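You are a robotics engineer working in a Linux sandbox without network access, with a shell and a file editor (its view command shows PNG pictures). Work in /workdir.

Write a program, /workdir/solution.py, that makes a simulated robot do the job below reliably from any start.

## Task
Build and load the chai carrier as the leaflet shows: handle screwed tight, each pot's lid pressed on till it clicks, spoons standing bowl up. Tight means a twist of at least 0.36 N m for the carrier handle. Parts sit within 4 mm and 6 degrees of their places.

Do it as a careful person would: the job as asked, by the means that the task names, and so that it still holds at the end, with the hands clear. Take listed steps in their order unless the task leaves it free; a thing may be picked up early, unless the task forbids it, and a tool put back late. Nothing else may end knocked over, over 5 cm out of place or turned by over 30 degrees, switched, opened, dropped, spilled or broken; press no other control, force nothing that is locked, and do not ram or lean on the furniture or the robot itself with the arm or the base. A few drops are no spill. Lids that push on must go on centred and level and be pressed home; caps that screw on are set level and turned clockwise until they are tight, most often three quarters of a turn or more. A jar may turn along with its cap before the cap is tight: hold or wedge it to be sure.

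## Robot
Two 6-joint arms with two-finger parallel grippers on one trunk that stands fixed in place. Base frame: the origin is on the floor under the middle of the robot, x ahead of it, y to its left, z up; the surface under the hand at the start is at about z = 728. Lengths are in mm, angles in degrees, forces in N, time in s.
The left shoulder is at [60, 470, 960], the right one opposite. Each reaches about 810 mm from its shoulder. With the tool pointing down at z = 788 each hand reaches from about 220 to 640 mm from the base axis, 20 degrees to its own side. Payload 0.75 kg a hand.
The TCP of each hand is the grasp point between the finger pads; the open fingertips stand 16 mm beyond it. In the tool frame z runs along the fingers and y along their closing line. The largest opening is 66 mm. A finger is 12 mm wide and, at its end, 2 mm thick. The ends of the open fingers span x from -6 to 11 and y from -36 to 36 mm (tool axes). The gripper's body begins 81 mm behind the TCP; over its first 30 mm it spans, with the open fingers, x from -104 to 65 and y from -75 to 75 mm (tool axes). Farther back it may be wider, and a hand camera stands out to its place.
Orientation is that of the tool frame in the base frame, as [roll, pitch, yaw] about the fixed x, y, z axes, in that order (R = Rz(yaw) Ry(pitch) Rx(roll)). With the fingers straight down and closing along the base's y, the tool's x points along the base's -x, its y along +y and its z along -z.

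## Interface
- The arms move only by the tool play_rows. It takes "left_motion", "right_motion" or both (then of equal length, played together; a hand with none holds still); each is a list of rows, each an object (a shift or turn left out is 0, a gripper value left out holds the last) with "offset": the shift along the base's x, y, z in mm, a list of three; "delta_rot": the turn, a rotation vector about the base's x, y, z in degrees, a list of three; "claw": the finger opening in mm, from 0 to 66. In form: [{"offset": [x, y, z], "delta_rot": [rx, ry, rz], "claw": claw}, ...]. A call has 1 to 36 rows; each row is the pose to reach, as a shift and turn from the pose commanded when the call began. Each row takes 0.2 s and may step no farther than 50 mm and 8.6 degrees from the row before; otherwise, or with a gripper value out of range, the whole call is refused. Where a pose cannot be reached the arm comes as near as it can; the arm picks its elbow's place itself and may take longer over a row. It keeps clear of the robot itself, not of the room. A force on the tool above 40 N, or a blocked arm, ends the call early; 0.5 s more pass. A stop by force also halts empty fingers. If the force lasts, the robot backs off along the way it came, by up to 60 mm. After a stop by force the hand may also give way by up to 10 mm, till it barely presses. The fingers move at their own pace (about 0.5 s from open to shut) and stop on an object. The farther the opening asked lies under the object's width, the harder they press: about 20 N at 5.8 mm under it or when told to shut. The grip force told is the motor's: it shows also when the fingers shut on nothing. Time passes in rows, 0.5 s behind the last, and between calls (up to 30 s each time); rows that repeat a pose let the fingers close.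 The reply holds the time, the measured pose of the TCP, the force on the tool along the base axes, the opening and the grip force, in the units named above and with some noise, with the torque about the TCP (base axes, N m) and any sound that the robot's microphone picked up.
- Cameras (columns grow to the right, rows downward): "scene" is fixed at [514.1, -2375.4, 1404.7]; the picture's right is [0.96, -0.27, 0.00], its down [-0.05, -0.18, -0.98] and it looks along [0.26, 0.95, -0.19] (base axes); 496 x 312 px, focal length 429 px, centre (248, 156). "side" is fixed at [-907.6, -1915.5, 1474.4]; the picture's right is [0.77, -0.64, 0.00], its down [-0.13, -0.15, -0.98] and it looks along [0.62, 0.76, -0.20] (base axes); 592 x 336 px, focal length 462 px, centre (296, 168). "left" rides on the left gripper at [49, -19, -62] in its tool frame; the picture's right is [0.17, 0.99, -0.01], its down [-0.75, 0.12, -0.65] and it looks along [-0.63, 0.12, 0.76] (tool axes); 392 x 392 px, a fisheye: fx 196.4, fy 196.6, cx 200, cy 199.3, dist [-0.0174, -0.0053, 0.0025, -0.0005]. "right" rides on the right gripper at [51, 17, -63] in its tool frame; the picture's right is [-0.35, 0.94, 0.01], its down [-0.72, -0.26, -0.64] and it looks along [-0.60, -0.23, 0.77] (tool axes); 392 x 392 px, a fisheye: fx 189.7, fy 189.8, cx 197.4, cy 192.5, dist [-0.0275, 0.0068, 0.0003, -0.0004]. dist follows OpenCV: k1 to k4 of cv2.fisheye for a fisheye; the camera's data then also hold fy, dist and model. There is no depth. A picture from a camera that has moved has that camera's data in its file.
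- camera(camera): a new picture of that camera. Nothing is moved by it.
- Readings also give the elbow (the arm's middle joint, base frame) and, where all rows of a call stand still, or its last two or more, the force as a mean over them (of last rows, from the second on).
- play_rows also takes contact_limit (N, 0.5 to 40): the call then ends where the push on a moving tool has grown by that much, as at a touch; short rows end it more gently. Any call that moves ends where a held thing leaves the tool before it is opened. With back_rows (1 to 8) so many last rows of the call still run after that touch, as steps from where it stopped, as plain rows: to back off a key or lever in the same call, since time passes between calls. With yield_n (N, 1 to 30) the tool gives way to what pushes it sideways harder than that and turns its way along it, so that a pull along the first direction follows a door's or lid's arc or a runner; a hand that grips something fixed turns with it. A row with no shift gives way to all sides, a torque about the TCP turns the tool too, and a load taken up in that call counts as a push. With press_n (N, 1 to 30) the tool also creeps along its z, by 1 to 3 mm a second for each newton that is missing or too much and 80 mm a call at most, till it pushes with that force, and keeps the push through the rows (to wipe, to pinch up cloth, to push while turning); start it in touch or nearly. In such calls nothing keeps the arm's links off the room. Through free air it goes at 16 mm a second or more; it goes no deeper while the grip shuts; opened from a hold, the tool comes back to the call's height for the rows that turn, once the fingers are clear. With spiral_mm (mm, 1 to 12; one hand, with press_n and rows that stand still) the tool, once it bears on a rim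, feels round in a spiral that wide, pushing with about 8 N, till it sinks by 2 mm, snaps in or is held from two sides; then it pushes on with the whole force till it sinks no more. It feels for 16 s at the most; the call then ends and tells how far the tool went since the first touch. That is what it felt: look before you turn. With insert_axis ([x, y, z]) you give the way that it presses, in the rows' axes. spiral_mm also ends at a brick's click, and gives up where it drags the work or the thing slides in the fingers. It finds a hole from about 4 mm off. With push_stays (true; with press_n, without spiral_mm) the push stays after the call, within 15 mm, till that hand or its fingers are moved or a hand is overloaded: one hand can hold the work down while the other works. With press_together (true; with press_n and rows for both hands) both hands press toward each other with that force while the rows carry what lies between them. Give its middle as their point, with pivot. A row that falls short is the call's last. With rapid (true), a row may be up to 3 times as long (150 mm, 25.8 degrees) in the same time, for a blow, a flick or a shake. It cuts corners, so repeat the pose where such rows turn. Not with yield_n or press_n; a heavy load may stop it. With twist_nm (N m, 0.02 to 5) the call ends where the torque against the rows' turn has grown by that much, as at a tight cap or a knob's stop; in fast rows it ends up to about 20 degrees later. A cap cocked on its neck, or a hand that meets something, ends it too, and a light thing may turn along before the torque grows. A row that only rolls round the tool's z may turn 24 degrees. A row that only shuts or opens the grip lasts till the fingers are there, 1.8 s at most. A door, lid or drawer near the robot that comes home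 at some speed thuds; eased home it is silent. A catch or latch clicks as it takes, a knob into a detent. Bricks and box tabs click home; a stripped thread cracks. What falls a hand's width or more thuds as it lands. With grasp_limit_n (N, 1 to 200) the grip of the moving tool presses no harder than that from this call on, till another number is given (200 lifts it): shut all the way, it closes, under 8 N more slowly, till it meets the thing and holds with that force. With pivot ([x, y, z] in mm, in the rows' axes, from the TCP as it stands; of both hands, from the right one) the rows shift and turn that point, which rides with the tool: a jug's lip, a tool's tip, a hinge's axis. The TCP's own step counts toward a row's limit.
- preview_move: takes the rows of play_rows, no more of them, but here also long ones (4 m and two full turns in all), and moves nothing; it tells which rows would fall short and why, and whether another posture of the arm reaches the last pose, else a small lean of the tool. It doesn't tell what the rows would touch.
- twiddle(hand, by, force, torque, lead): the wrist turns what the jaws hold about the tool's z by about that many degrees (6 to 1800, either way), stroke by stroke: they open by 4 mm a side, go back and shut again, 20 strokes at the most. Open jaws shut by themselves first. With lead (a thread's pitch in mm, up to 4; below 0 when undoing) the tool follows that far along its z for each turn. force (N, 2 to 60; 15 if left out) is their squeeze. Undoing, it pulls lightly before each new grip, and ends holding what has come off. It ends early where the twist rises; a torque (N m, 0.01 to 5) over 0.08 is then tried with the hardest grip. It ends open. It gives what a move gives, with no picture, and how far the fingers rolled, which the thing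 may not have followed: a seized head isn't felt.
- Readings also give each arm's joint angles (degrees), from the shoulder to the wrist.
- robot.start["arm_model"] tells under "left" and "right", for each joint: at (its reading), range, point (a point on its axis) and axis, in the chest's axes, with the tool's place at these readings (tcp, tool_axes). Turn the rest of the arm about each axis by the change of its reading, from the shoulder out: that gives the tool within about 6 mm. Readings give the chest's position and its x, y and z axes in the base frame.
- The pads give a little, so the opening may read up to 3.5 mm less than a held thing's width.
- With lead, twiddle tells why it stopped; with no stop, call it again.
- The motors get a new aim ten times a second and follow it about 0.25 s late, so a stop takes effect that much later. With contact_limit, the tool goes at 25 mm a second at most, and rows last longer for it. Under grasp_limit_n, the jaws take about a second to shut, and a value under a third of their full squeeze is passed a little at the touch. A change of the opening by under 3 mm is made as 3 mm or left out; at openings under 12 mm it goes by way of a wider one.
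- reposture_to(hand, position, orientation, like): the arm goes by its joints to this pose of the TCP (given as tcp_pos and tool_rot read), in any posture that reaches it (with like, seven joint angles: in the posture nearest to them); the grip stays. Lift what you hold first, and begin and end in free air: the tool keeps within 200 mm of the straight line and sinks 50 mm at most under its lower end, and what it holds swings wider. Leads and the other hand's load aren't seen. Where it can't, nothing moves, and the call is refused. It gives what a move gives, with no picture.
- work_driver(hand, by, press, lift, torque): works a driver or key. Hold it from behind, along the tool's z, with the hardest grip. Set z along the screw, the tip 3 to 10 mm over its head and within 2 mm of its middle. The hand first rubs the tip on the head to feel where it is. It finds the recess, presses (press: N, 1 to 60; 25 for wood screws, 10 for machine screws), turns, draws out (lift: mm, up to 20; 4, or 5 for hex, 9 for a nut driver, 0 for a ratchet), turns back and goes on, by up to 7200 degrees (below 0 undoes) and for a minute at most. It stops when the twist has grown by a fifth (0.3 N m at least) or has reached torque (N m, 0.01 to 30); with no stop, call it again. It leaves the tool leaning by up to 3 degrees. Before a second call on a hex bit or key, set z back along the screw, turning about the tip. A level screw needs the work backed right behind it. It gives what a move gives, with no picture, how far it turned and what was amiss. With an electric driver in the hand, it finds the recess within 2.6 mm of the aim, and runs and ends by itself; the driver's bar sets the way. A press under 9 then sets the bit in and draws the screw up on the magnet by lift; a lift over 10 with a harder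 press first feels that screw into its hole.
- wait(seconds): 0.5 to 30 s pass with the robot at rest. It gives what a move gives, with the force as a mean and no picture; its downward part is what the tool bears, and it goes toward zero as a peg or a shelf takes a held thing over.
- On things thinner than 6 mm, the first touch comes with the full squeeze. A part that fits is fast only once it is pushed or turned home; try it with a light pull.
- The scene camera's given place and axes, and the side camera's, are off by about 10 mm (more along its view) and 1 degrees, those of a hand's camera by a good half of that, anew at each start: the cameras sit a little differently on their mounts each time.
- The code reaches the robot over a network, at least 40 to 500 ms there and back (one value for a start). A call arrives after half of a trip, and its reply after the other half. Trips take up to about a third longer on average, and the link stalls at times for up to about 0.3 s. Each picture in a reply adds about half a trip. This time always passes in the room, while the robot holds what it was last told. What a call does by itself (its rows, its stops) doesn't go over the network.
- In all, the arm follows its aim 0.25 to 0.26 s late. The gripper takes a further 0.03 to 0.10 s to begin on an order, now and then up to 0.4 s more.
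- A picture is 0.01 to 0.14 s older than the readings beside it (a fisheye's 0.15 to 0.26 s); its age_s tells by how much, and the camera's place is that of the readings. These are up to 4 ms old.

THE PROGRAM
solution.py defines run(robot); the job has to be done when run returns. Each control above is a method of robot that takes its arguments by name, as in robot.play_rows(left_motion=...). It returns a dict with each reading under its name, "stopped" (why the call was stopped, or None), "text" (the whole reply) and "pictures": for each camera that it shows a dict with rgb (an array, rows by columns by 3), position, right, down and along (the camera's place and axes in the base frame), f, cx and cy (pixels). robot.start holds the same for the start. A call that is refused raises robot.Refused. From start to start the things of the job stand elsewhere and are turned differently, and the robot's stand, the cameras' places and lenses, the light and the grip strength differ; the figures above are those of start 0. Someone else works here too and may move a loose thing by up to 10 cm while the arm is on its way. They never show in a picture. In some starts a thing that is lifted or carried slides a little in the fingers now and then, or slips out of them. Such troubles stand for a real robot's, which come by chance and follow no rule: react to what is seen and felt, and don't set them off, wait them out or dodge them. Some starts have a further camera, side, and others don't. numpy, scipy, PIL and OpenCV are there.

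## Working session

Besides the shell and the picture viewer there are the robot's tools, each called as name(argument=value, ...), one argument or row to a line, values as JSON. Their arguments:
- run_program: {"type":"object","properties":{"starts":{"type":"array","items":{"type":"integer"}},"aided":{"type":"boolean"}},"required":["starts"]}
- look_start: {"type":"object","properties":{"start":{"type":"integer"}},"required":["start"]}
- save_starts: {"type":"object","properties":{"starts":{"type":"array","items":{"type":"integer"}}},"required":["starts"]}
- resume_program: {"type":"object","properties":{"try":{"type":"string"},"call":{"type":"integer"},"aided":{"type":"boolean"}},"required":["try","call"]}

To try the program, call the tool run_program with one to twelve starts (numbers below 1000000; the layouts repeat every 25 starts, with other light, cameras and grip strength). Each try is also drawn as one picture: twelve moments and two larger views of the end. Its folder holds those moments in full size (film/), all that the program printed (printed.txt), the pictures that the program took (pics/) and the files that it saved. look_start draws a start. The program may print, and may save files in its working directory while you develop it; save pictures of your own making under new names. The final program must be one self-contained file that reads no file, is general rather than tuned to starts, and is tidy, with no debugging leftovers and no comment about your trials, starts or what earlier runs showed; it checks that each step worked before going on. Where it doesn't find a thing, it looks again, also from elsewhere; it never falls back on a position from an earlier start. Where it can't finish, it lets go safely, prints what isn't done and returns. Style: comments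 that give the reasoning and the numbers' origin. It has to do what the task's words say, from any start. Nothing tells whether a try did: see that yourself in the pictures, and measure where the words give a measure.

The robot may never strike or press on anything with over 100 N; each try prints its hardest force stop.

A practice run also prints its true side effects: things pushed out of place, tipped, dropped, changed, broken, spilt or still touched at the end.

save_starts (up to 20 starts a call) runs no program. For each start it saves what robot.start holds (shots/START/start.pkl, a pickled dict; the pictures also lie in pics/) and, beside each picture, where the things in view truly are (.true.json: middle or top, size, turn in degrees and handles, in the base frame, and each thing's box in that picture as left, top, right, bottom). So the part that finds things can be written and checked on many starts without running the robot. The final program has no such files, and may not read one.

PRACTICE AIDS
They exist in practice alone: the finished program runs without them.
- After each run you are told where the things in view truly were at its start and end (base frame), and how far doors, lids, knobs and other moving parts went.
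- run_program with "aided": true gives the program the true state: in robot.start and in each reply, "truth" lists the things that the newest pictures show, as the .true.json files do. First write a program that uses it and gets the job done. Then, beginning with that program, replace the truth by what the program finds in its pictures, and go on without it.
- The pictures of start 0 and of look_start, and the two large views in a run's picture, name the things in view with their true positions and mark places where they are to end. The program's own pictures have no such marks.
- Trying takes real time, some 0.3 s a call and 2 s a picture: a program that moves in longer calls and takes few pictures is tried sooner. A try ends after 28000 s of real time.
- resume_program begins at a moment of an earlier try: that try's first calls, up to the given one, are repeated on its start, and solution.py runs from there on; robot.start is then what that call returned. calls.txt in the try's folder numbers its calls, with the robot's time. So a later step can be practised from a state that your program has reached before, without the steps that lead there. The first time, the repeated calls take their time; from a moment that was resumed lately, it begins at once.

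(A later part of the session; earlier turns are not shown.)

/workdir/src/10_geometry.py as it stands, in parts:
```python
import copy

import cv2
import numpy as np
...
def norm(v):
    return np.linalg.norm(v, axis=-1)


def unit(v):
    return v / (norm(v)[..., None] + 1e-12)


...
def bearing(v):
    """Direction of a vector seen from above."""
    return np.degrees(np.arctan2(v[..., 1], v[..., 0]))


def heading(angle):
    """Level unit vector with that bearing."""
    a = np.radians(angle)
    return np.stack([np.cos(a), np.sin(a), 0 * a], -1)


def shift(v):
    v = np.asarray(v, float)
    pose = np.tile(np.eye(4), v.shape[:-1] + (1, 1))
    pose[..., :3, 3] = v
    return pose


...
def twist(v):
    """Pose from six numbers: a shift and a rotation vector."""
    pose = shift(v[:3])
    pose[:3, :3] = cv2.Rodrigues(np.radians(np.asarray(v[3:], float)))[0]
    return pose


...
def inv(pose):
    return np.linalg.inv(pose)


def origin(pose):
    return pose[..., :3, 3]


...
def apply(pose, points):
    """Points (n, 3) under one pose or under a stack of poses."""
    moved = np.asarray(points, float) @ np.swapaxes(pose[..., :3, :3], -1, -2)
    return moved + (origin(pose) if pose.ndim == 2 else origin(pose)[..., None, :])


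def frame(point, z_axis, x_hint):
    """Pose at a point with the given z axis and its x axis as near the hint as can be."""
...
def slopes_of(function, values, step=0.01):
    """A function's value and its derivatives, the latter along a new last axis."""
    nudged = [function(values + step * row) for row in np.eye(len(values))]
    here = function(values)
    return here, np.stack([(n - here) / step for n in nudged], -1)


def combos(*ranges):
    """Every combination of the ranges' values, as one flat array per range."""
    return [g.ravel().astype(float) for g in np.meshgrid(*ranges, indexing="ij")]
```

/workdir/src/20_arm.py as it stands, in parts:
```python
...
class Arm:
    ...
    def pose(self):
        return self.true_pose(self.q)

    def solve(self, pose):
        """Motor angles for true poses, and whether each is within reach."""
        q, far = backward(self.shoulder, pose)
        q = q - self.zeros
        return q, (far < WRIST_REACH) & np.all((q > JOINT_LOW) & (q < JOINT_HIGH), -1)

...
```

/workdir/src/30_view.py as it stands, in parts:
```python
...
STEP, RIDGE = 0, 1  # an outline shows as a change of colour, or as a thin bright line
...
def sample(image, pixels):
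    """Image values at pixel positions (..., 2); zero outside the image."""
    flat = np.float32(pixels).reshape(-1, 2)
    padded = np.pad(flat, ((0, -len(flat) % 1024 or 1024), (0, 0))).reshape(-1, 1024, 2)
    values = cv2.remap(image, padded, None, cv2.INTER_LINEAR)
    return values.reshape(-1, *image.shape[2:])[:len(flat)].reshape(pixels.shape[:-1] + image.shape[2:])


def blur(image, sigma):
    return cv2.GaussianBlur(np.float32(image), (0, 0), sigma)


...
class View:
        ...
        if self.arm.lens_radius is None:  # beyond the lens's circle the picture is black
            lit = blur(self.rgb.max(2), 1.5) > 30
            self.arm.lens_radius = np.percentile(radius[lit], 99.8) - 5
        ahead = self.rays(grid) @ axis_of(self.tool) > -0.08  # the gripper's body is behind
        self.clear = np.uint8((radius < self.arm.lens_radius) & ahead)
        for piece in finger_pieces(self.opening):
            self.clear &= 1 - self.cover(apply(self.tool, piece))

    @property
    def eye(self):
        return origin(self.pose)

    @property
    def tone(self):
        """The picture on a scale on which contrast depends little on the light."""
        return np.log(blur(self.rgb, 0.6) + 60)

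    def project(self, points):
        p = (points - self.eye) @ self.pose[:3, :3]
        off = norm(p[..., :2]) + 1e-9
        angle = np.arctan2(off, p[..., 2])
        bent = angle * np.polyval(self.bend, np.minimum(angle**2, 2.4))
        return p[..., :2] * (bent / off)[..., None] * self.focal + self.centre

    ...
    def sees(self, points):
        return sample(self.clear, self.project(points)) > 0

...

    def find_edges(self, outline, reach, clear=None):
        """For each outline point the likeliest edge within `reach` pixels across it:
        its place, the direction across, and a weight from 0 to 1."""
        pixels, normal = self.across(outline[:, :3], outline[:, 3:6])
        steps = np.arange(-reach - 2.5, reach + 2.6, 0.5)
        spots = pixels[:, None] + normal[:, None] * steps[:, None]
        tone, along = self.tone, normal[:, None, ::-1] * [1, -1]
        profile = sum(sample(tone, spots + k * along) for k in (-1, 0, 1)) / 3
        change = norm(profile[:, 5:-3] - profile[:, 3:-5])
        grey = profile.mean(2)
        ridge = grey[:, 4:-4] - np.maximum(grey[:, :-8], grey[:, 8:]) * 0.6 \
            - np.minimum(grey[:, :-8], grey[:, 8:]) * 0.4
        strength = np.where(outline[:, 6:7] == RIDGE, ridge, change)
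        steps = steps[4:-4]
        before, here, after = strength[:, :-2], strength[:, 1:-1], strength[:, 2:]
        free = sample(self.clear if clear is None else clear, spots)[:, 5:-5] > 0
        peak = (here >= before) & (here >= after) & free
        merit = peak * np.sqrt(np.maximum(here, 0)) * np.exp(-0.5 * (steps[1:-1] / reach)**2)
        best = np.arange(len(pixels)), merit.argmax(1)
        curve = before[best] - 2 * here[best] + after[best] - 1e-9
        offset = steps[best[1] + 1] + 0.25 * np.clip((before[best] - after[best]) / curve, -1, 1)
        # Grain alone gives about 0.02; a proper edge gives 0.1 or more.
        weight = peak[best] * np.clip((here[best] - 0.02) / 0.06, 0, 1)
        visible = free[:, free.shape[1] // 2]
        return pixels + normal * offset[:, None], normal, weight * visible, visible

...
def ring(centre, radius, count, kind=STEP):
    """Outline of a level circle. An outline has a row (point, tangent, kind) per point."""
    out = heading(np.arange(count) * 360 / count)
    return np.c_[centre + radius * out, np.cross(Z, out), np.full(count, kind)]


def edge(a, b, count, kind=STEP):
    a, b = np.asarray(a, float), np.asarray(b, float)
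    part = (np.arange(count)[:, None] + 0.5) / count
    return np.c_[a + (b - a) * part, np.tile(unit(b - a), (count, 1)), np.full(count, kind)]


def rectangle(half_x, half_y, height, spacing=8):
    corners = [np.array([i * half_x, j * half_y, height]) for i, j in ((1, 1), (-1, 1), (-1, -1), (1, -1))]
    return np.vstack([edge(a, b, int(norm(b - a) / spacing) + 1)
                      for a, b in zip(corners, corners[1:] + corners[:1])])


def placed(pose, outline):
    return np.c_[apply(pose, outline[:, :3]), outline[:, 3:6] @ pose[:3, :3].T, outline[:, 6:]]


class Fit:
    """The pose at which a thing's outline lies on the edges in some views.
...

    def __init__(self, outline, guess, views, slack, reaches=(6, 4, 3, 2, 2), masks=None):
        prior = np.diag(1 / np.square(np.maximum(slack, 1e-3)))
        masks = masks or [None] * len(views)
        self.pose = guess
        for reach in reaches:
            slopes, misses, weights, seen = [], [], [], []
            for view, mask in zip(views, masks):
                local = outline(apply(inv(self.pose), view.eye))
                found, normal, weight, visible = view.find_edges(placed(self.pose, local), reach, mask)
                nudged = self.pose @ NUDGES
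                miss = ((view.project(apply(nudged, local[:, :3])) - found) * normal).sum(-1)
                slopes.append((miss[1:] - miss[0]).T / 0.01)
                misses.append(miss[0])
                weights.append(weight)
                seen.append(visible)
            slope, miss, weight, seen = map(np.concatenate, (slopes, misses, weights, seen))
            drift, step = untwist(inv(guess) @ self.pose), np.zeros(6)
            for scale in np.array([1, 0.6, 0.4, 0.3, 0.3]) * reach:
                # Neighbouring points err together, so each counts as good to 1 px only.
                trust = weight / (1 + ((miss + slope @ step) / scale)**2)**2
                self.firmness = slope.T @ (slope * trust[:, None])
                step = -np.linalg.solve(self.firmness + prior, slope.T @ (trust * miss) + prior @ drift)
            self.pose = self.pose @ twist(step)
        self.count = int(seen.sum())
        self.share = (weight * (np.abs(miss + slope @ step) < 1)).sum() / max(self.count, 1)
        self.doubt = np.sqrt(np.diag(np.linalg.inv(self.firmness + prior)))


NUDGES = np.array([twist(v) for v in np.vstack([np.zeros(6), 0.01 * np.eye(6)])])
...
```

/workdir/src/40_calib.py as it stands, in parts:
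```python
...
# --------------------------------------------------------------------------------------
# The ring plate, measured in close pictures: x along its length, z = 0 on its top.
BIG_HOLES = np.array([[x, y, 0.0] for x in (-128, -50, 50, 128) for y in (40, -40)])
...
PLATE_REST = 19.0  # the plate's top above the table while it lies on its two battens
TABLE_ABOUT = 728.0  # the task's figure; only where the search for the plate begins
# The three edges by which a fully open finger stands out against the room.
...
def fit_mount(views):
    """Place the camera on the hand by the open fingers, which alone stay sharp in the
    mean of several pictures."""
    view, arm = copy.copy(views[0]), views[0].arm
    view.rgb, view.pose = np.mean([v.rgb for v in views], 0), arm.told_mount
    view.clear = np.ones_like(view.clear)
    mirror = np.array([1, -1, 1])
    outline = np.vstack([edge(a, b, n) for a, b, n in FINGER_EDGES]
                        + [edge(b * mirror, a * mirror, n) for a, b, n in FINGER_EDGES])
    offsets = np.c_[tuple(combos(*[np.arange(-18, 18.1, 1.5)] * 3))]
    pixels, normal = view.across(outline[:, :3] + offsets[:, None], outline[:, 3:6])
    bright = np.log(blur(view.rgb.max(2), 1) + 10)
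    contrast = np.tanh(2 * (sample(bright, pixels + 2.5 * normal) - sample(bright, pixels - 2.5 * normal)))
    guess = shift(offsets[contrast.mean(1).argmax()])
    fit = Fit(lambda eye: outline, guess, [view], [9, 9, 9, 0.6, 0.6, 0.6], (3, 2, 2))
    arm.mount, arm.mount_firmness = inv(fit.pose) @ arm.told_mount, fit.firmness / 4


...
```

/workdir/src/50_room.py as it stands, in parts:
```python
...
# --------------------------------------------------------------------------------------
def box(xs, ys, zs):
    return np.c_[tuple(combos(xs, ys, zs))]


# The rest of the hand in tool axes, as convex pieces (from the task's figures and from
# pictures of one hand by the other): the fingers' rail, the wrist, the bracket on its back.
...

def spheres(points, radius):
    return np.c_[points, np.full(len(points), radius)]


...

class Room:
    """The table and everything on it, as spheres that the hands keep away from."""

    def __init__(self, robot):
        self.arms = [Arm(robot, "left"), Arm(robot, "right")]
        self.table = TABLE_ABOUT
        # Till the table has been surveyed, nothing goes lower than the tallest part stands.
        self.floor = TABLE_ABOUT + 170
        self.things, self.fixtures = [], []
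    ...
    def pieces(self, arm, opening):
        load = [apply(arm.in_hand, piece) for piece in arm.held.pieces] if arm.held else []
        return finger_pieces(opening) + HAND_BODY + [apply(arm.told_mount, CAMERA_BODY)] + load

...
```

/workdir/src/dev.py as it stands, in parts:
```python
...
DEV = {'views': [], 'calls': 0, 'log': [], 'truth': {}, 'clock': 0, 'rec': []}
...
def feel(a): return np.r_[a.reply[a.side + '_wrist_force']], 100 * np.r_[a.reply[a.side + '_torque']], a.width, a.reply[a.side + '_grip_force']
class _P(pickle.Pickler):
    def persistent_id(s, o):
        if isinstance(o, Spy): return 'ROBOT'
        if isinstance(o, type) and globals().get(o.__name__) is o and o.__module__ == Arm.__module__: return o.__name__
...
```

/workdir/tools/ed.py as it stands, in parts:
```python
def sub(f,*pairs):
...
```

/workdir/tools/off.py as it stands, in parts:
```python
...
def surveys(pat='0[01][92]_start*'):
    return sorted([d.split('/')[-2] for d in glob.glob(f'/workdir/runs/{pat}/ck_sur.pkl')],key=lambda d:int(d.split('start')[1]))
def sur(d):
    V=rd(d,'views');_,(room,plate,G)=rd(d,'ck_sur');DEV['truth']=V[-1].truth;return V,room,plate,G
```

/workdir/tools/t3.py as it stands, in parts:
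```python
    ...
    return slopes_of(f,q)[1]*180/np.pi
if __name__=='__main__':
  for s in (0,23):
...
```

View /workdir/view/a.png

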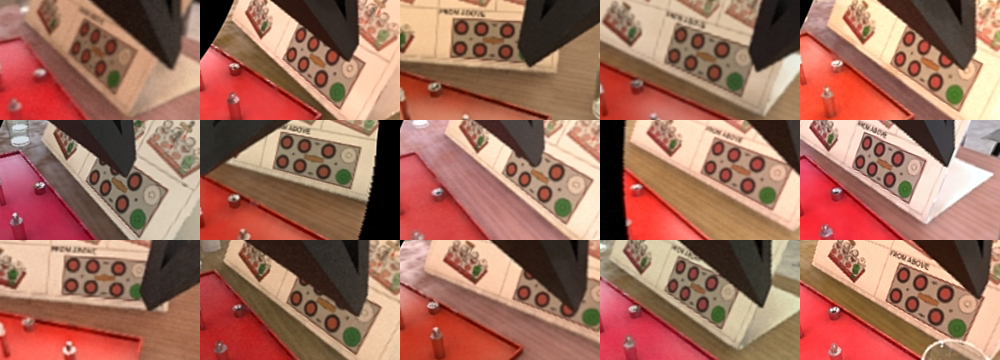

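View /workdir/view/b.png

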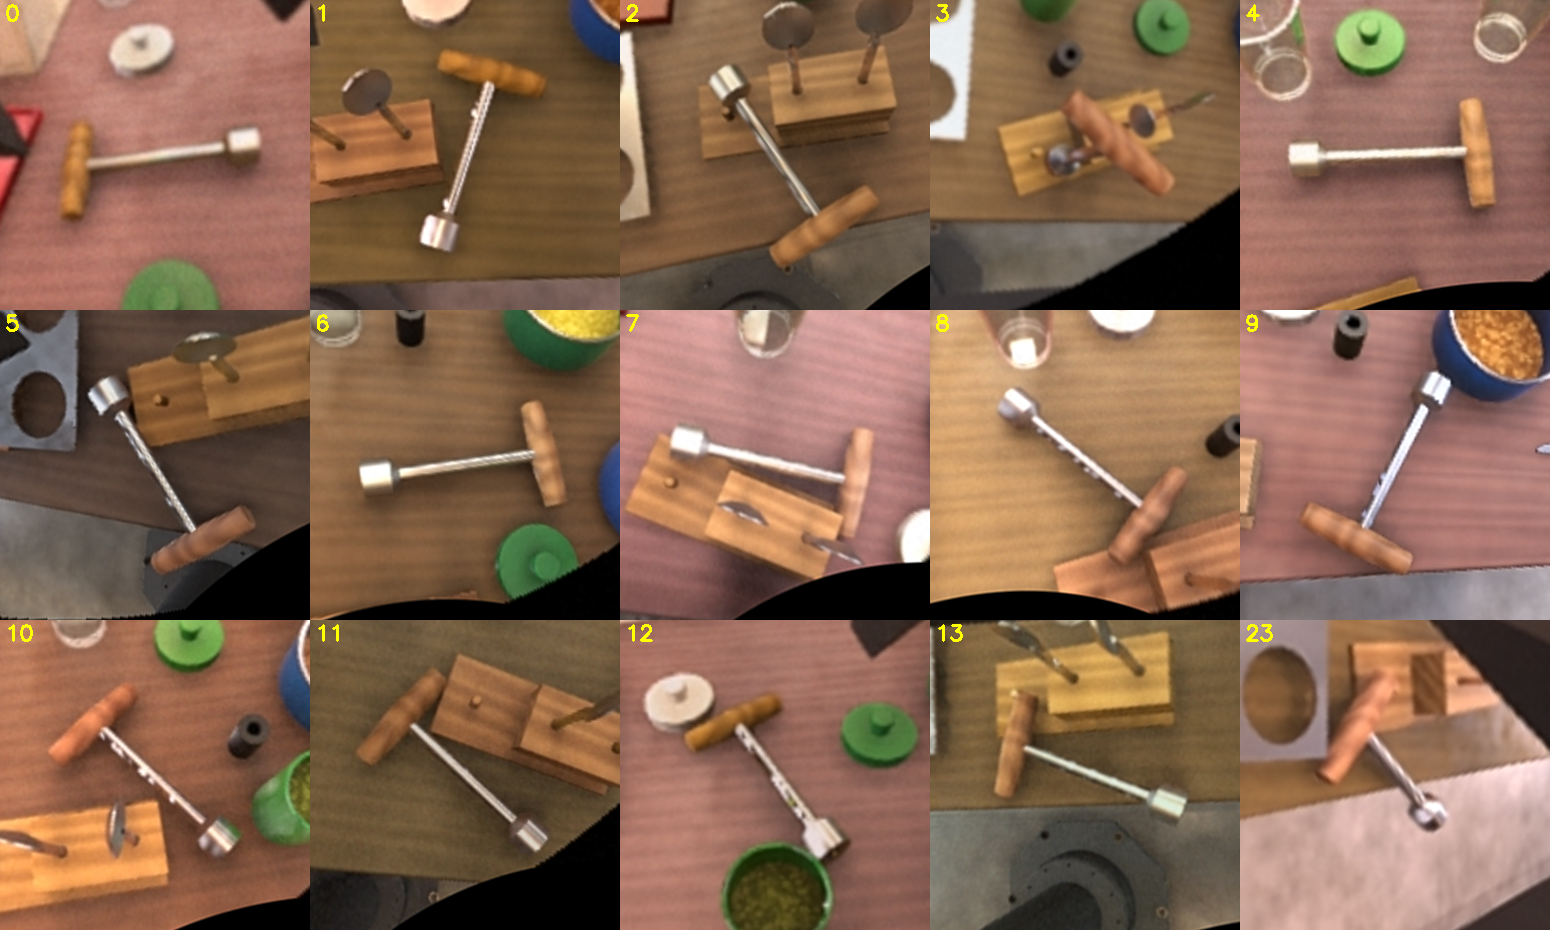

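```bash
cd /workdir; cat > src/35_shapes.py <<'E'
# --------------------------------------------------------------------------------------
# The parts. All sizes were measured in close pictures of the hand cameras.
# --------------------------------------------------------------------------------------
def box(xs, ys, zs):
    return np.c_[tuple(combos(xs, ys, zs))]


def spheres(points, radius):
    return np.c_[points, np.broadcast_to(radius, len(points))]


def rod(a, b, radius, spacing):
    return spheres(np.linspace(a, b, int(norm(np.subtract(b, a)) / spacing) + 2), radius)


def faces_of(piece):
    return np.unique(ConvexHull(piece).equations.round(4), axis=0)


def lathe(*sections):
    """Cones on the z axis from (bottom, top, radius) or (bottom, top, radius, top radius)."""
    return [(s[0] * Z, s[1] * Z, s[2], s[-1]) for s in sections]


class Shape:
    """A solid of cones, boxes and ovals in its own axes, with z = 0 at its foot. It gives
    its outline for the cameras, convex pieces for when it is carried, and spheres for when
    it is in the way."""

    def __init__(self, cones=(), boxes=(), ovals=(), lines=(), spacing=4.0, see_through=False):
        self.cones, self.ovals, self.spacing, self.see_through = cones, ovals, spacing, see_through
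        self.pieces, lines, balls = [], list(lines), []
        ends = [(*point, radius) for a, b, ra, rb in cones for point, radius in ((a, ra), (b, rb))]
        for a, b, ra, rb in cones:
            rims = [(frame(point, b - a, Y), radius) for point, radius in ((a, ra), (b, rb))]
            self.pieces.append(np.vstack([placed(at, ring(0, r, 14))[:, :3] for at, r in rims]))
            for at, r in rims:
                balls += [spheres(placed(at, ring(0, k * r, int(k * r * 0.7) + 3))[:, :3], 0.3) for k in (1, 0.6)]
                if not see_through and ends.count((*origin(at), r)) == 1:  # not a smooth joint
                    lines.append(placed(at, ring(0, r, int(5 * r / spacing) + 6)))
            part = np.linspace(0, 1, int(norm(b - a) / 8) + 3)[1:-1]
            balls.append(spheres(a + np.outer(part, b - a), np.minimum(
                ra + part * (rb - ra), np.minimum(part, 1 - part) * norm(b - a))))
        for xs, ys, zs in boxes:
            corners = box(xs, ys, zs)
            self.pieces.append(corners)
            lines += [edge(a, b, int(norm(b - a) / spacing / 2) + 1)
                      for i, a in enumerate(corners) for b in corners[:i] if np.sum(a != b) == 1]
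            balls.append(spheres(box(*[np.linspace(hi, lo, int((hi - lo) / 11) + 1)
                                       for lo, hi in (xs, ys, zs)]), 0.3))
        for centre, radii in ovals:
            self.pieces.append(centre + radii * unit(box(*[(-1, 0, 1)] * 3)))
            balls.append(spheres(self.pieces[-1], 0.5))
        self.lines, self.spheres = np.vstack(lines), np.vstack(balls)
        self.faces = [faces_of(piece) for piece in self.pieces]
        self.corners = np.vstack(self.pieces)
        self.middle = (self.corners.min(0) + self.corners.max(0)) / 2
        self.size = norm(self.corners - self.middle).max()

    def outline(self, eye):
        """The edges and contours that can be seen from a point."""
        lines = [self.lines]
        for a, b, ra, rb in self.cones:
            at = frame(a, b - a, eye - a)
            away, _, height = apply(inv(at), eye)
            facing = (ra + (rb - ra) * height / norm(b - a)) / away
            if abs(facing) < 0.95:
                for out in heading(np.degrees(np.arccos(facing)) * np.array([1, -1])) @ at[:3, :3].T:
                    lines.append(edge(a + ra * out, b + rb * out, int(norm(b - a) / self.spacing) + 2))
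        for centre, radii in self.ovals:
            circle = placed(frame(0 * Z, (eye - centre) / radii, X + Y + Z), ring(0, 1, 30))
            lines.append(np.c_[centre + circle[:, :3] * radii, unit(circle[:, 3:6] * radii), circle[:, 6]])
        lines = np.vstack(lines)
        return lines[~self.hides(lines[:, :3] + 0.3 * unit(eye - lines[:, :3]), eye, -0.1)]

    def hides(self, points, eye, margin):
        """Which of the points lie behind this solid, grown by a margin."""
        hidden = np.zeros(len(points), bool)
        for faces in [] if self.see_through else self.faces:
            near = points @ faces[:, :3].T + faces[:, 3] - margin
            fall = near - (faces[:, :3] @ eye + faces[:, 3] - margin) + 1e-9
            enters = np.where(fall > 0, near / fall, 0).max(1).clip(0)
            hidden |= enters < np.where(fall < 0, near / fall, 1).min(1).clip(max=1)
        return hidden


# The ring plate and the base have x along their length; the plate has z = 0 on its top.
BIG_HOLES = box((-128, -50, 50, 128), (40, -40), [0])
PIN_HOLES = box((-89, 89), [0], [0])
SPOON_HOLES = box([0], (58, -58), [0])
HOLE_RADIUS = 25.7
PLATE_OUTLINE = np.vstack([ring(c, HOLE_RADIUS, 28) for c in BIG_HOLES]
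                          + [ring(c, 3.9, 8) for c in (*PIN_HOLES, 0 * Z)]
                          + [ring(c, 3.4, 8) for c in SPOON_HOLES] + [rectangle(162.2, 74.2, 0)])
# Heights above the table: the plate's top on its wooden rest, and the parts of the carrier.
PLATE_REST, TRAY_FLOOR, PLATE_SEAT, PIN_TOP, STUD_TOP = 19.0, 4.0, 41.0, 48.0, 56.0
BAR_HEIGHT = 133.0  # the axis of the handle's wooden bar above its socket's mouth


class Perforated(Shape):
    """The ring plate: thin, and things show through its holes."""

    def outline(self, eye):
        return PLATE_OUTLINE

    def hides(self, points, eye, margin):
        crossing = points + (eye - points) * (points[:, 2:] / (points[:, 2:] - eye[2] + 1e-9))
        return ((points[:, 2] * eye[2] < -np.abs(eye[2])) & np.all(np.abs(crossing) < [163, 75, 1], 1)
                & (cdist(crossing, BIG_HOLES).min(1) > HOLE_RADIUS - margin))


SHAPES = {
    "plate": Perforated(boxes=[((-162, 162), (-74, 74), (-3, 0))]),
    "base": Shape(lathe((TRAY_FLOOR, STUD_TOP - 0.5, 3.8))
                  + [(at + a, at + b, ra, rb) for at in PIN_HOLES
                     for a, b, ra, rb in lathe((TRAY_FLOOR, 38, 7), (38, PIN_TOP, 3))]
                  + [(at + TRAY_FLOOR * Z, at + 19 * Z, 8.5, 8.5) for at in SPOON_HOLES],
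                  boxes=[((-165, 165), (-77, 77), (0, 10))]),
    "sleeve": Shape(lathe((0, 34, 11)), lines=[ring(34 * Z, 4.6, 10)], spacing=3),
    "handle": Shape(lathe((0, 20, 12.5), (20, BAR_HEIGHT - 8, 4))
                    + [(x0 * X + BAR_HEIGHT * Z, x1 * X + BAR_HEIGHT * Z, r0, r1)
                       for x0, x1, r0, r1 in ((-40, -12, 7, 9), (-12, 12, 9, 9), (12, 40, 9, 7))]),
    "glass": Shape(lathe((0, 85, 21, 28.5)), spacing=9, see_through=True,
                   lines=[ring(85 * Z, 28, 44, RIDGE), ring(8 * Z, 20, 16, RIDGE), ring(1 * Z, 20.5, 20, RIDGE)]),
    "pot": Shape(lathe((0, 70, 25))),
    "lid": Shape(lathe((0, 13, 28), (13, 22, 6), (22, 27, 8))),
    "spoon": Shape(lathe((0, 86, 2.5)), ovals=[(102 * Z, np.array([12, 3, 18]))], spacing=3),
    # Not parts of the carrier: the plate's rest, and the block that the spoons stand in.
    "rest": Shape(boxes=[((-95, -83), (-69, 69), (0, 16)), ((83, 95), (-69, 69), (0, 16)),
                         ((-84, 84), (-6, 6), (0, 16))]),
    "block": Shape(boxes=[((-38, 38), (-17, 17), (6, 36)), ((-88, 38), (-23, 23), (0, 6))], spacing=3),
}
BLOCK_HOLES = box((-22, 22), [0], [6])


class Thing:
    """A part with its pose on the table; while an arm holds it, that arm knows the pose."""

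    def __init__(self, name, pose):
        self.name, self.kind = name, name.split()[-1]
        self.shape, self.pose = SHAPES[self.kind], pose

    @property
    def middle(self):
        return apply(self.pose, self.shape.middle)

    def spheres(self):
        return spheres(apply(self.pose, self.shape.spheres[:, :3]), self.shape.spheres[:, 3])

    def hides(self, points, eye):
        """Which points it hides from the eye."""
        rays = unit(points - eye)
        if norm(np.cross(rays, self.middle - eye)).min() > self.shape.size:
            return np.zeros(len(points), bool)
        return self.shape.hides(apply(inv(self.pose), points), apply(inv(self.pose), eye), 1.0)


E
cd tools; cat > e.py <<'E'
from ed import sub
sub('40_calib.py',('# The ring plate, measured','TABLE_ABOUT = '),'')
sub('50_room.py',('def box(','# The rest of the hand'),'',('def spheres(','class Room'),'')
sub('30_view.py','''    @property
    def tone(self):
        """The picture on a scale on which contrast depends little on the light."""
        return np.log(blur(self.rgb, 0.6) + 60)
''','''    @functools.cached_property
    def tone(self):
        """The picture on a scale on which contrast depends little on the light."""
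        return np.log(blur(self.rgb, 0.6) + 60)
''','def find_edges(self, outline, reach, clear=None)','def find_edges(self, outline, reach)','sample(self.clear if clear is None else clear, spots)','sample(self.clear, spots)',
('    def __init__(self, outline, guess','            slope, miss, weight, seen = map'),'''    def __init__(self, outline, guess, views, slack, reaches=(6, 4, 3, 2, 2), screens=()):
        prior = np.diag(1 / np.square(np.maximum(slack, 1e-3)))
        self.pose = guess
        for reach in reaches:
            slopes, misses, weights, seen = [], [], [], []
            for view in views:
                local = outline(apply(inv(self.pose), view.eye))
                points = placed(self.pose, local)
                found, normal, weight, visible = view.find_edges(points, reach)
                for screen in screens:
                    visible = visible & ~screen.hides(points[:, :3], view.eye)
                nudged = self.pose @ NUDGES
                miss = ((view.project(apply(nudged, local[:, :3])) - found) * normal).sum(-1)
                slopes.append((miss[1:] - miss[0]).T / 0.01)
                misses.append(miss[0])
                weights.append(weight * visible)
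                seen.append(visible)
''')
sub('10_geometry.py','import copy\n','import copy\nimport functools\n')
sub('40_calib.py','view.rgb, view.pose = np.mean([v.rgb for v in views], 0), arm.told_mount','view.rgb, view.pose = np.mean([v.rgb for v in views], 0), arm.told_mount\n    view.tone = np.mean([v.tone for v in views], 0)')
sub('dev.py','class _P(',"View.__getstate__ = lambda s: {k: v for k, v in s.__dict__.items() if k != 'tone'}\nclass _P(")
E
python3 e.py; cat > dims.py <<'E'
from off import *
# parametric fits of sizes over several surveys
def best_views(V,c,size,n=6):
    V=[v for v in V if v.sees(c+size*.7*heading(np.arange(0,360,60))).mean()>.8]
    return sorted(V,key=lambda v:norm(v.eye-c))[:n]
def pfit(make,p0,guess,views,slack,ps=1.5):
    x=np.r_[np.zeros(6),p0];x0=x.copy();pr=np.r_[np.maximum(slack,1e-3),np.full(len(p0),ps)]**-2.
    for reach in (4,3,2,2):
        H=np.diag(pr);g=pr*(x-x0)
        for v in views:
            eye=apply(inv(guess@twist(x[:6])),v.eye)
            o,keep=make(x[6:],eye,True);found,nrm,w,vis=v.find_edges(placed(guess@twist(x[:6]),o),reach)
            m,J=slopes_of(lambda y:((v.project(apply(guess@twist(y[:6]),make(y[6:],eye,False)[0][:,:3]))-found)*nrm).sum(-1),x)
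            t=w*keep/(1+(m/(.4*reach))**2)**2;H+=J.T@(J*t[:,None]);g+=J.T@(t*m)
        x-=np.linalg.solve(H,g)
    return x
def sil(z0,z1,r0,r1,eye,n):
    f=(r0+(r1-r0)*(eye[2]-z0)/(z1-z0))/norm(eye[:2]);a=np.degrees(np.arccos(np.clip(f,-1,1)))
    return [edge(z0*Z+r0*o,z1*Z+r1*o,n) for o in heading(bearing(eye)+np.array([a,-a]))]
def mk(kind,f):
    def make(p,eye,vis):
        o=np.vstack(f(p,eye));return o,(~SHAPES[kind].hides(o[:,:3],eye,-1.5) if vis else None)
    return make
M={'glass':(mk('glass',lambda p,e:[ring(p[0]*Z,p[1],40,RIDGE),ring(p[2]*Z,p[3],24,RIDGE),ring(p[4]*Z,p[5],24,RIDGE)]+sil(10,80,p[6],p[7],e,14)),[85,28,8,20,1,20.5,22,28]),
 'pot':(mk('pot',lambda p,e:[ring(p[0]*Z,p[1],40),ring(p[2]*Z,p[3],30)]+sil(5,65,p[4],p[5],e,14)),[70,25,0,25,25,25]),
 'lid':(mk('lid',lambda p,e:[ring(p[0]*Z,p[1],40),ring(p[2]*Z,p[3],30),ring(p[4]*Z,p[5],16)]),[13,28,0,28,27,8]),
 'sleeve':(mk('sleeve',lambda p,e:[ring(p[0]*Z,p[1],24),ring(p[2]*Z,p[1],24),ring(p[0]*Z,p[3],12)]+sil(0,34,p[1],p[1],e,10)),[34,11,0,4.6])}
if __name__=='__main__':
  R={k:[] for k in M}
  for d in surveys():
    V,room,plate,G=sur(d)
    for k in M:
        for t in [t for t in DEV['truth'] if t['name'].endswith(k)][:2]:
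            T=shift(apply(G,[*t['centre'][:2],0])*[1,1,0]+room.table*Z);vs=best_views(V,apply(T,SHAPES[k].middle),SHAPES[k].size)
            f=Fit(SHAPES[k].outline,T,vs,[6,6,.3,0,0,0])
            R[k].append(np.r_[f.share,pfit(*M[k],f.pose,vs,[3,3,0,0,0,0])[6:]])
  for k in M: print(k,np.median(R[k],0),np.std(R[k],0),np.min(R[k],0)[0])
E
time python3 dims.py
```

```text
glass [ 0.74 84.64 27.71  6.63 19.94  1.43 19.73 21.55 27.86] [0.09 0.49 0.09 1.12 0.24 0.73 0.29 0.35 0.45] 0.4478324055671692
pot [ 0.64 69.29 24.73  0.69 24.31 24.39 24.43] [0.18 0.64 1.08 0.56 0.5  0.54 0.66] 0.4441453814506531
lid [ 0.72 10.18 28.11 -0.3  28.21 25.61  8.34] [0.06 0.66 0.43 1.49 0.28 0.67 0.56] 0.5954152345657349
sleeve [ 0.76 32.47 10.79  0.13  4.6 ] [0.09 0.5  0.19 0.72 0.27] 0.5947269797325134
real	0m11.815s
user	0m11.879s
sys	0m0.100s
```

```bash
cd /workdir && ls && wc -l src/*.py exp/*.py tools/*.py && cat build.sh && cat src/10_geometry.py
```

```text
build.sh
exp
p.sh
pics
runs
shots
solution.py
src
start0
tools
view
  124 src/10_geometry.py
  200 src/20_arm.py
  223 src/30_view.py
  157 src/35_shapes.py
  137 src/40_calib.py
   95 src/50_room.py
   54 src/dev.py
   44 exp/e1.py
   27 exp/e2.py
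   19 exp/e3.py
   10 exp/e4.py
   17 exp/h.py
   28 tools/an1.py
   47 tools/an2.py
   21 tools/an3.py
   22 tools/an3b.py
   24 tools/an3c.py
    8 tools/an4.py
   43 tools/an5.py
   49 tools/an6.py
   22 tools/cam0.py
   17 tools/common.py
   37 tools/dims.py
   33 tools/e.py
    8 tools/ed.py
   33 tools/exp_head.py
   29 tools/kin0.py
   40 tools/off.py
    3 tools/sheet.py
   13 tools/t1.py
   19 tools/t2.py
   11 tools/t3.py
   11 tools/t4.py
 1625 total
#!/bin/bash
# build.sh exp/file.py -> dev build ; build.sh -> final build
cd /workdir
if [ -n "$1" ]; then cat src/[0-9]*.py src/dev.py "$@" > solution.py; else cat src/[0-9]*.py | grep -v '#DEV' > solution.py; fi
python3 -c "exec(open('solution.py').read())"
import copy
import functools

import cv2
import numpy as np
from scipy import ndimage
from scipy.linalg import block_diag
from scipy.optimize import least_squares
from scipy.spatial import ConvexHull
from scipy.spatial.distance import cdist
from scipy.spatial.transform import Rotation

# --------------------------------------------------------------------------------------
# Geometry. Poses are 4x4 matrices, lengths mm, angles degrees; all helpers broadcast.
# --------------------------------------------------------------------------------------
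X, Y, Z = np.eye(3)


def norm(v):
    return np.linalg.norm(v, axis=-1)


def unit(v):
    return v / (norm(v)[..., None] + 1e-12)


def wrap(angle, period=360.0):
    return (angle + period / 2) % period - period / 2


def bearing(v):
    """Direction of a vector seen from above."""
    return np.degrees(np.arctan2(v[..., 1], v[..., 0]))


def heading(angle):
    """Level unit vector with that bearing."""
    a = np.radians(angle)
    return np.stack([np.cos(a), np.sin(a), 0 * a], -1)


def shift(v):
    v = np.asarray(v, float)
    pose = np.tile(np.eye(4), v.shape[:-1] + (1, 1))
    pose[..., :3, 3] = v
    return pose


def turn(axis, angle):
    """Turn about the x, y or z axis (0, 1, 2)."""
    a = np.radians(angle)
    i, j = (axis + 1) % 3, (axis + 2) % 3
    pose = np.tile(np.eye(4), np.shape(a) + (1, 1))
    pose[..., i, i] = pose[..., j, j] = np.cos(a)
    pose[..., j, i] = np.sin(a)
    pose[..., i, j] = -np.sin(a)
    return pose


def twist(v):
    """Pose from six numbers: a shift and a rotation vector."""
    pose = shift(v[:3])
    pose[:3, :3] = cv2.Rodrigues(np.radians(np.asarray(v[3:], float)))[0]
    return pose


def untwist(pose):
    return np.r_[pose[:3, 3], Rotation.from_matrix(pose[:3, :3]).as_rotvec(degrees=True)]


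def inv(pose):
    return np.linalg.inv(pose)


def origin(pose):
    return pose[..., :3, 3]


def axis_of(pose, index=2):
    return pose[..., :3, index]


def lean(pose):
    """Angle between a pose's z axis and the vertical."""
    return np.degrees(np.arccos(np.clip(pose[..., 2, 2], -1, 1)))


def apply(pose, points):
    """Points (n, 3) under one pose or under a stack of poses."""
    moved = np.asarray(points, float) @ np.swapaxes(pose[..., :3, :3], -1, -2)
    return moved + (origin(pose) if pose.ndim == 2 else origin(pose)[..., None, :])


def frame(point, z_axis, x_hint):
    """Pose at a point with the given z axis and its x axis as near the hint as can be."""
    z = unit(np.asarray(z_axis, float))
    y = unit(np.cross(z, x_hint))
    pose = shift(point)
    pose[:3, :3] = np.c_[np.cross(y, z), y, z]
    return pose


def between(a, b, part):
    return a @ twist(untwist(inv(a) @ b) * part)


def aimed(point, azimuth, tilt, roll=0.0):
    """Tool pose whose fingers point `tilt` off straight down, toward `azimuth`.
    Without roll the closing line is level and the hand's camera is underneath."""
    return shift(point) @ turn(2, azimuth) @ turn(1, 180.0 - np.asarray(tilt)) @ turn(2, roll)


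def slopes_of(function, values, step=0.01):
    """A function's value and its derivatives, the latter along a new last axis."""
    nudged = [function(values + step * row) for row in np.eye(len(values))]
    here = function(values)
    return here, np.stack([(n - here) / step for n in nudged], -1)


def combos(*ranges):
    """Every combination of the ranges' values, as one flat array per range."""
    return [g.ravel().astype(float) for g in np.meshgrid(*ranges, indexing="ij")]
```

```bash
cd /workdir && cat src/20_arm.py
```

```text
# --------------------------------------------------------------------------------------
# The arms.
# --------------------------------------------------------------------------------------
# Link sizes, read off robot.start["arm_model"]: the upper arm is cranked by 60 in 300.
UPPER_ARM = np.array([60.0, 0.0, 300.0])
FOREARM, HAND = 300.0, 199.7
# The wrist reaches 606 from the shoulder; stopping short keeps the elbow clearly bent.
WRIST_REACH = 598.0
# The model's joint ranges less a margin, since rows are cut short some degrees early. The
# wrist always stays bent one way: rows also fall short where it comes nearly straight.
JOINT_LOW = np.array([-150.0, -60.0, 25.0, -160.0, 14.0, -160.0])
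JOINT_HIGH = np.array([150.0, 66.0, 160.0, 160.0, 114.0, 160.0])
WIDE_OPEN = 66.0


class Trouble(Exception):
    """A step did not work out; the message says what was seen or felt."""


def forward(shoulder, q):
    """Tool pose for joint angles (..., 6)."""
    q = np.moveaxis(np.asarray(q), -1, 0)
    return (shoulder @ turn(2, q[0]) @ turn(1, q[1]) @ shift(UPPER_ARM) @ turn(1, q[2])
            @ shift(FOREARM * Z) @ turn(2, q[3]) @ turn(1, q[4]) @ turn(2, q[5])
            @ shift(HAND * Z))


def backward(shoulder, pose):
    """Joint angles for tool poses, elbow up, and the wrist's distance from the shoulder."""
    pose = inv(shoulder) @ pose
    wrist = origin(pose) - HAND * axis_of(pose)
    far, upper = norm(wrist), norm(UPPER_ARM)
    crank = np.arctan2(UPPER_ARM[0], UPPER_ARM[2])
    bend = np.arccos(np.clip((far**2 - upper**2 - FOREARM**2) / (2 * upper * FOREARM), -1, 1))
    rise = np.arctan2(FOREARM * np.sin(bend), upper + FOREARM * np.cos(bend))
    q0 = bearing(wrist)
    q1 = np.degrees(np.arctan2(norm(wrist[..., :2]), wrist[..., 2]) - rise - crank)
    q2 = np.degrees(bend + crank)
    m = turn(1, -q1 - q2) @ turn(2, -q0) @ pose
    q5 = np.degrees(np.arctan2(m[..., 2, 1], -m[..., 2, 0]))
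    return np.stack([q0, q1, q2, bearing(axis_of(m)), lean(m), q5], -1), far


def trails(q):
    """Reading minus command of each joint after it has moved down its scale (first row) or
    up it (second row). Measured in free air; the shoulder's share grows as it leans out."""
    out = np.sin(np.radians(q[1]))
    sag = np.array([0, 0.92 + out, 0.42, 0, 0, 0])
    friction = np.array([0.15, 0.92 + 0.52 * out, 0.38, 0.2, 0.26, 0.15])
    return np.array([sag + friction, sag - friction])


class Arm:
    """One arm: turns true poses into rows, and readings into true poses."""

    def __init__(self, robot, side):
        self.robot, self.side = robot, side
        self.sign = 1 if side == "left" else -1
        start = robot.start
        self.nominal = shift(np.add(start["arm_model"][side]["point"][1], start["chest position"]))
        # What calibration corrects: the shoulder's place, the joints' zeros, the camera.
        self.shoulder, self.zeros = self.nominal, np.zeros(6)
        self.read(start)
        self.told_mount = inv(self.reading) @ told_pose(start["pictures"][side])
        self.mount, self.mount_firmness = self.told_mount, None
        self.extra_trail = np.zeros((2, 6))
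        self.guess_command()
        self.lens_radius = None
        self.held = self.in_hand = None  # the thing in the fingers, and its pose there

    def read(self, reply):
        self.reply = reply
        self.reading = shift(reply[self.side + "_tcp_pos"])
        self.reading[:3, :3] = Rotation.from_euler(
            "xyz", reply[self.side + "_tool_rot"], degrees=True).as_matrix()
        self.width = reply[self.side + "_gripper_width"]
        # The told joint angles come in tenths of a degree, a millimetre at the hand.
        self.q = backward(self.nominal, self.reading)[0]

    def true_pose(self, q):
        return forward(self.shoulder, q + self.zeros)

    @property
    def pose(self):
        return self.true_pose(self.q)

    def solve(self, pose):
        """Motor angles for true poses, and whether each is within reach."""
        q, far = backward(self.shoulder, pose)
        q = q - self.zeros
        return q, (far < WRIST_REACH) & np.all((q > JOINT_LOW) & (q < JOINT_HIGH), -1)

    def outward(self, point):
        return bearing(point - origin(self.shoulder))

    def play(self, commands, claw=None, **options):
        """Send commanded poses as rows. Tells why the robot stopped early, if it did."""
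        poses = [self.command]
        for pose in commands:  # split what exceeds a row's 50 mm or 8.6 degrees
            last, step = poses[-1], untwist(inv(poses[-1]) @ pose)
            parts = int(max(norm(step[:3]) / 48, norm(step[3:]) / 8.2)) + 1
            poses += [between(last, pose, (i + 1) / parts) for i in range(parts)]
        for first in range(1, len(poses), 20):  # 20 rows turn less than half a turn
            chunk, rows = poses[first:first + 20], []
            for pose in chunk:
                rows.append({"offset": (origin(pose) - origin(self.command)).tolist(),
                             "delta_rot": untwist(pose @ inv(self.command))[3:].tolist()})
                if claw is not None:
                    rows[-1]["claw"] = float(np.clip(claw, 0, WIDE_OPEN))
            self.read(self.robot.play_rows(**{self.side + "_motion": rows}, **options))
            self.command = chunk[-1]
            short = [text for key, text in self.reply.items() if "out of reach" in key]
            if self.reply["stopped"] or short:
                self.guess_command()
                return self.reply["stopped"] or short[0]
        return None

    def guess_command(self):
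        """Rows count from the commanded pose, which is not told. At the start and after a
        stop it lies about where the arm stands, less its sag."""
        self.command = forward(self.nominal, self.q - trails(self.q).mean(0))
        self.command_known = False
        self.sense = np.zeros(6)  # the way each joint moved last
        self.effort = 0.0

    def fix_command(self):
        """In free air: make the commanded pose known again by naming it outright."""
        if self.command_known:
            return
        angles = Rotation.from_matrix(self.command[:3, :3]).as_euler("xyz", degrees=True)
        try:
            self.read(self.robot.reposture_to(
                hand=self.side, position=origin(self.command).tolist(), orientation=angles.tolist(),
                like=list(self.reply[self.side + "_joint angles"])))
        except self.robot.Refused:
            return
        self.command_known = not self.reply["stopped"]

    def aim(self):
        return backward(self.nominal, self.command)[0]

    def follow(self, path, effort=0.0, **options):
        """Go along motor angles, each joint aimed ahead by what it is going to trail, and
        by `effort` more. A joint that need not move keeps its aim."""
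        at, aim, aims = self.q.copy(), self.aim() - self.effort, []
        for q in path:
            moves = np.abs(q - at) > 0.04
            self.sense[moves] = np.sign(q - at)[moves]
            at[moves] = q[moves]
            aim = np.where(moves, at - np.choose(self.sense > 0, trails(q) + self.extra_trail), aim)
            aims.append(aim + effort)
        self.effort = effort
        # One more row at the end: the arm follows a quarter of a second late.
        return self.play(forward(self.nominal, aims + aims[-1:]), **options)

    def learn_trail(self, start):
        """After a slow move through free air: friction and load differ from the usual."""
        if self.command_known:
            seen = np.clip(self.q - self.aim() - trails(self.q), -0.8, 0.8)
            went = np.array([self.q - start < -0.15, self.q - start > 0.15]) & (self.sense == [[-1], [1]])
            self.extra_trail += 0.4 * (seen - self.extra_trail) * went

    def straight(self, goal, start=None, step=25.0):
        """Motor angles along a straight line to a pose, or None where that leaves the reach."""
        path = [self.q if start is None else start]
        begin = self.true_pose(path[0])
        way = untwist(inv(begin) @ goal)
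        count = int(max(norm(way[:3]) / step, norm(way[3:]) / min(step / 2, 6))) + 1
        for i in range(count):
            q, ok = self.solve(begin @ twist(way * (i + 1) / count))
            if not ok or np.abs(q - path[-1]).max() > 30:
                return None
            path.append(q)
        return path[1:]

    def move(self, goal, step=25.0, **options):
        """Straight to a pose, `step` mm to a row."""
        path = self.straight(goal, step=step)
        if path is None:
            raise Trouble(f"the {self.side} arm cannot reach {origin(goal).round()}")
        return self.follow(path, **options)

    def settle(self, goal, within=0.7, tries=5):
        """In free air: repeat a move till the readings say that the hand is there. The
        motors' aims come in steps, so each try lands anew within about 0.6 mm."""
        for _ in range(tries):
            miss, start = origin(self.pose) - origin(goal), self.q
            if norm(miss[:2]) < within and abs(miss[2]) < within + 1:
                break
            self.move(goal, step=12.0)
            self.learn_trail(start)

    def grip(self, opening, **options):
        self.play([self.command] * 2, claw=opening, **options)
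        return self.width

    def look(self):
        return View(self, self.robot.camera(camera=self.side)["pictures"][self.side])
```

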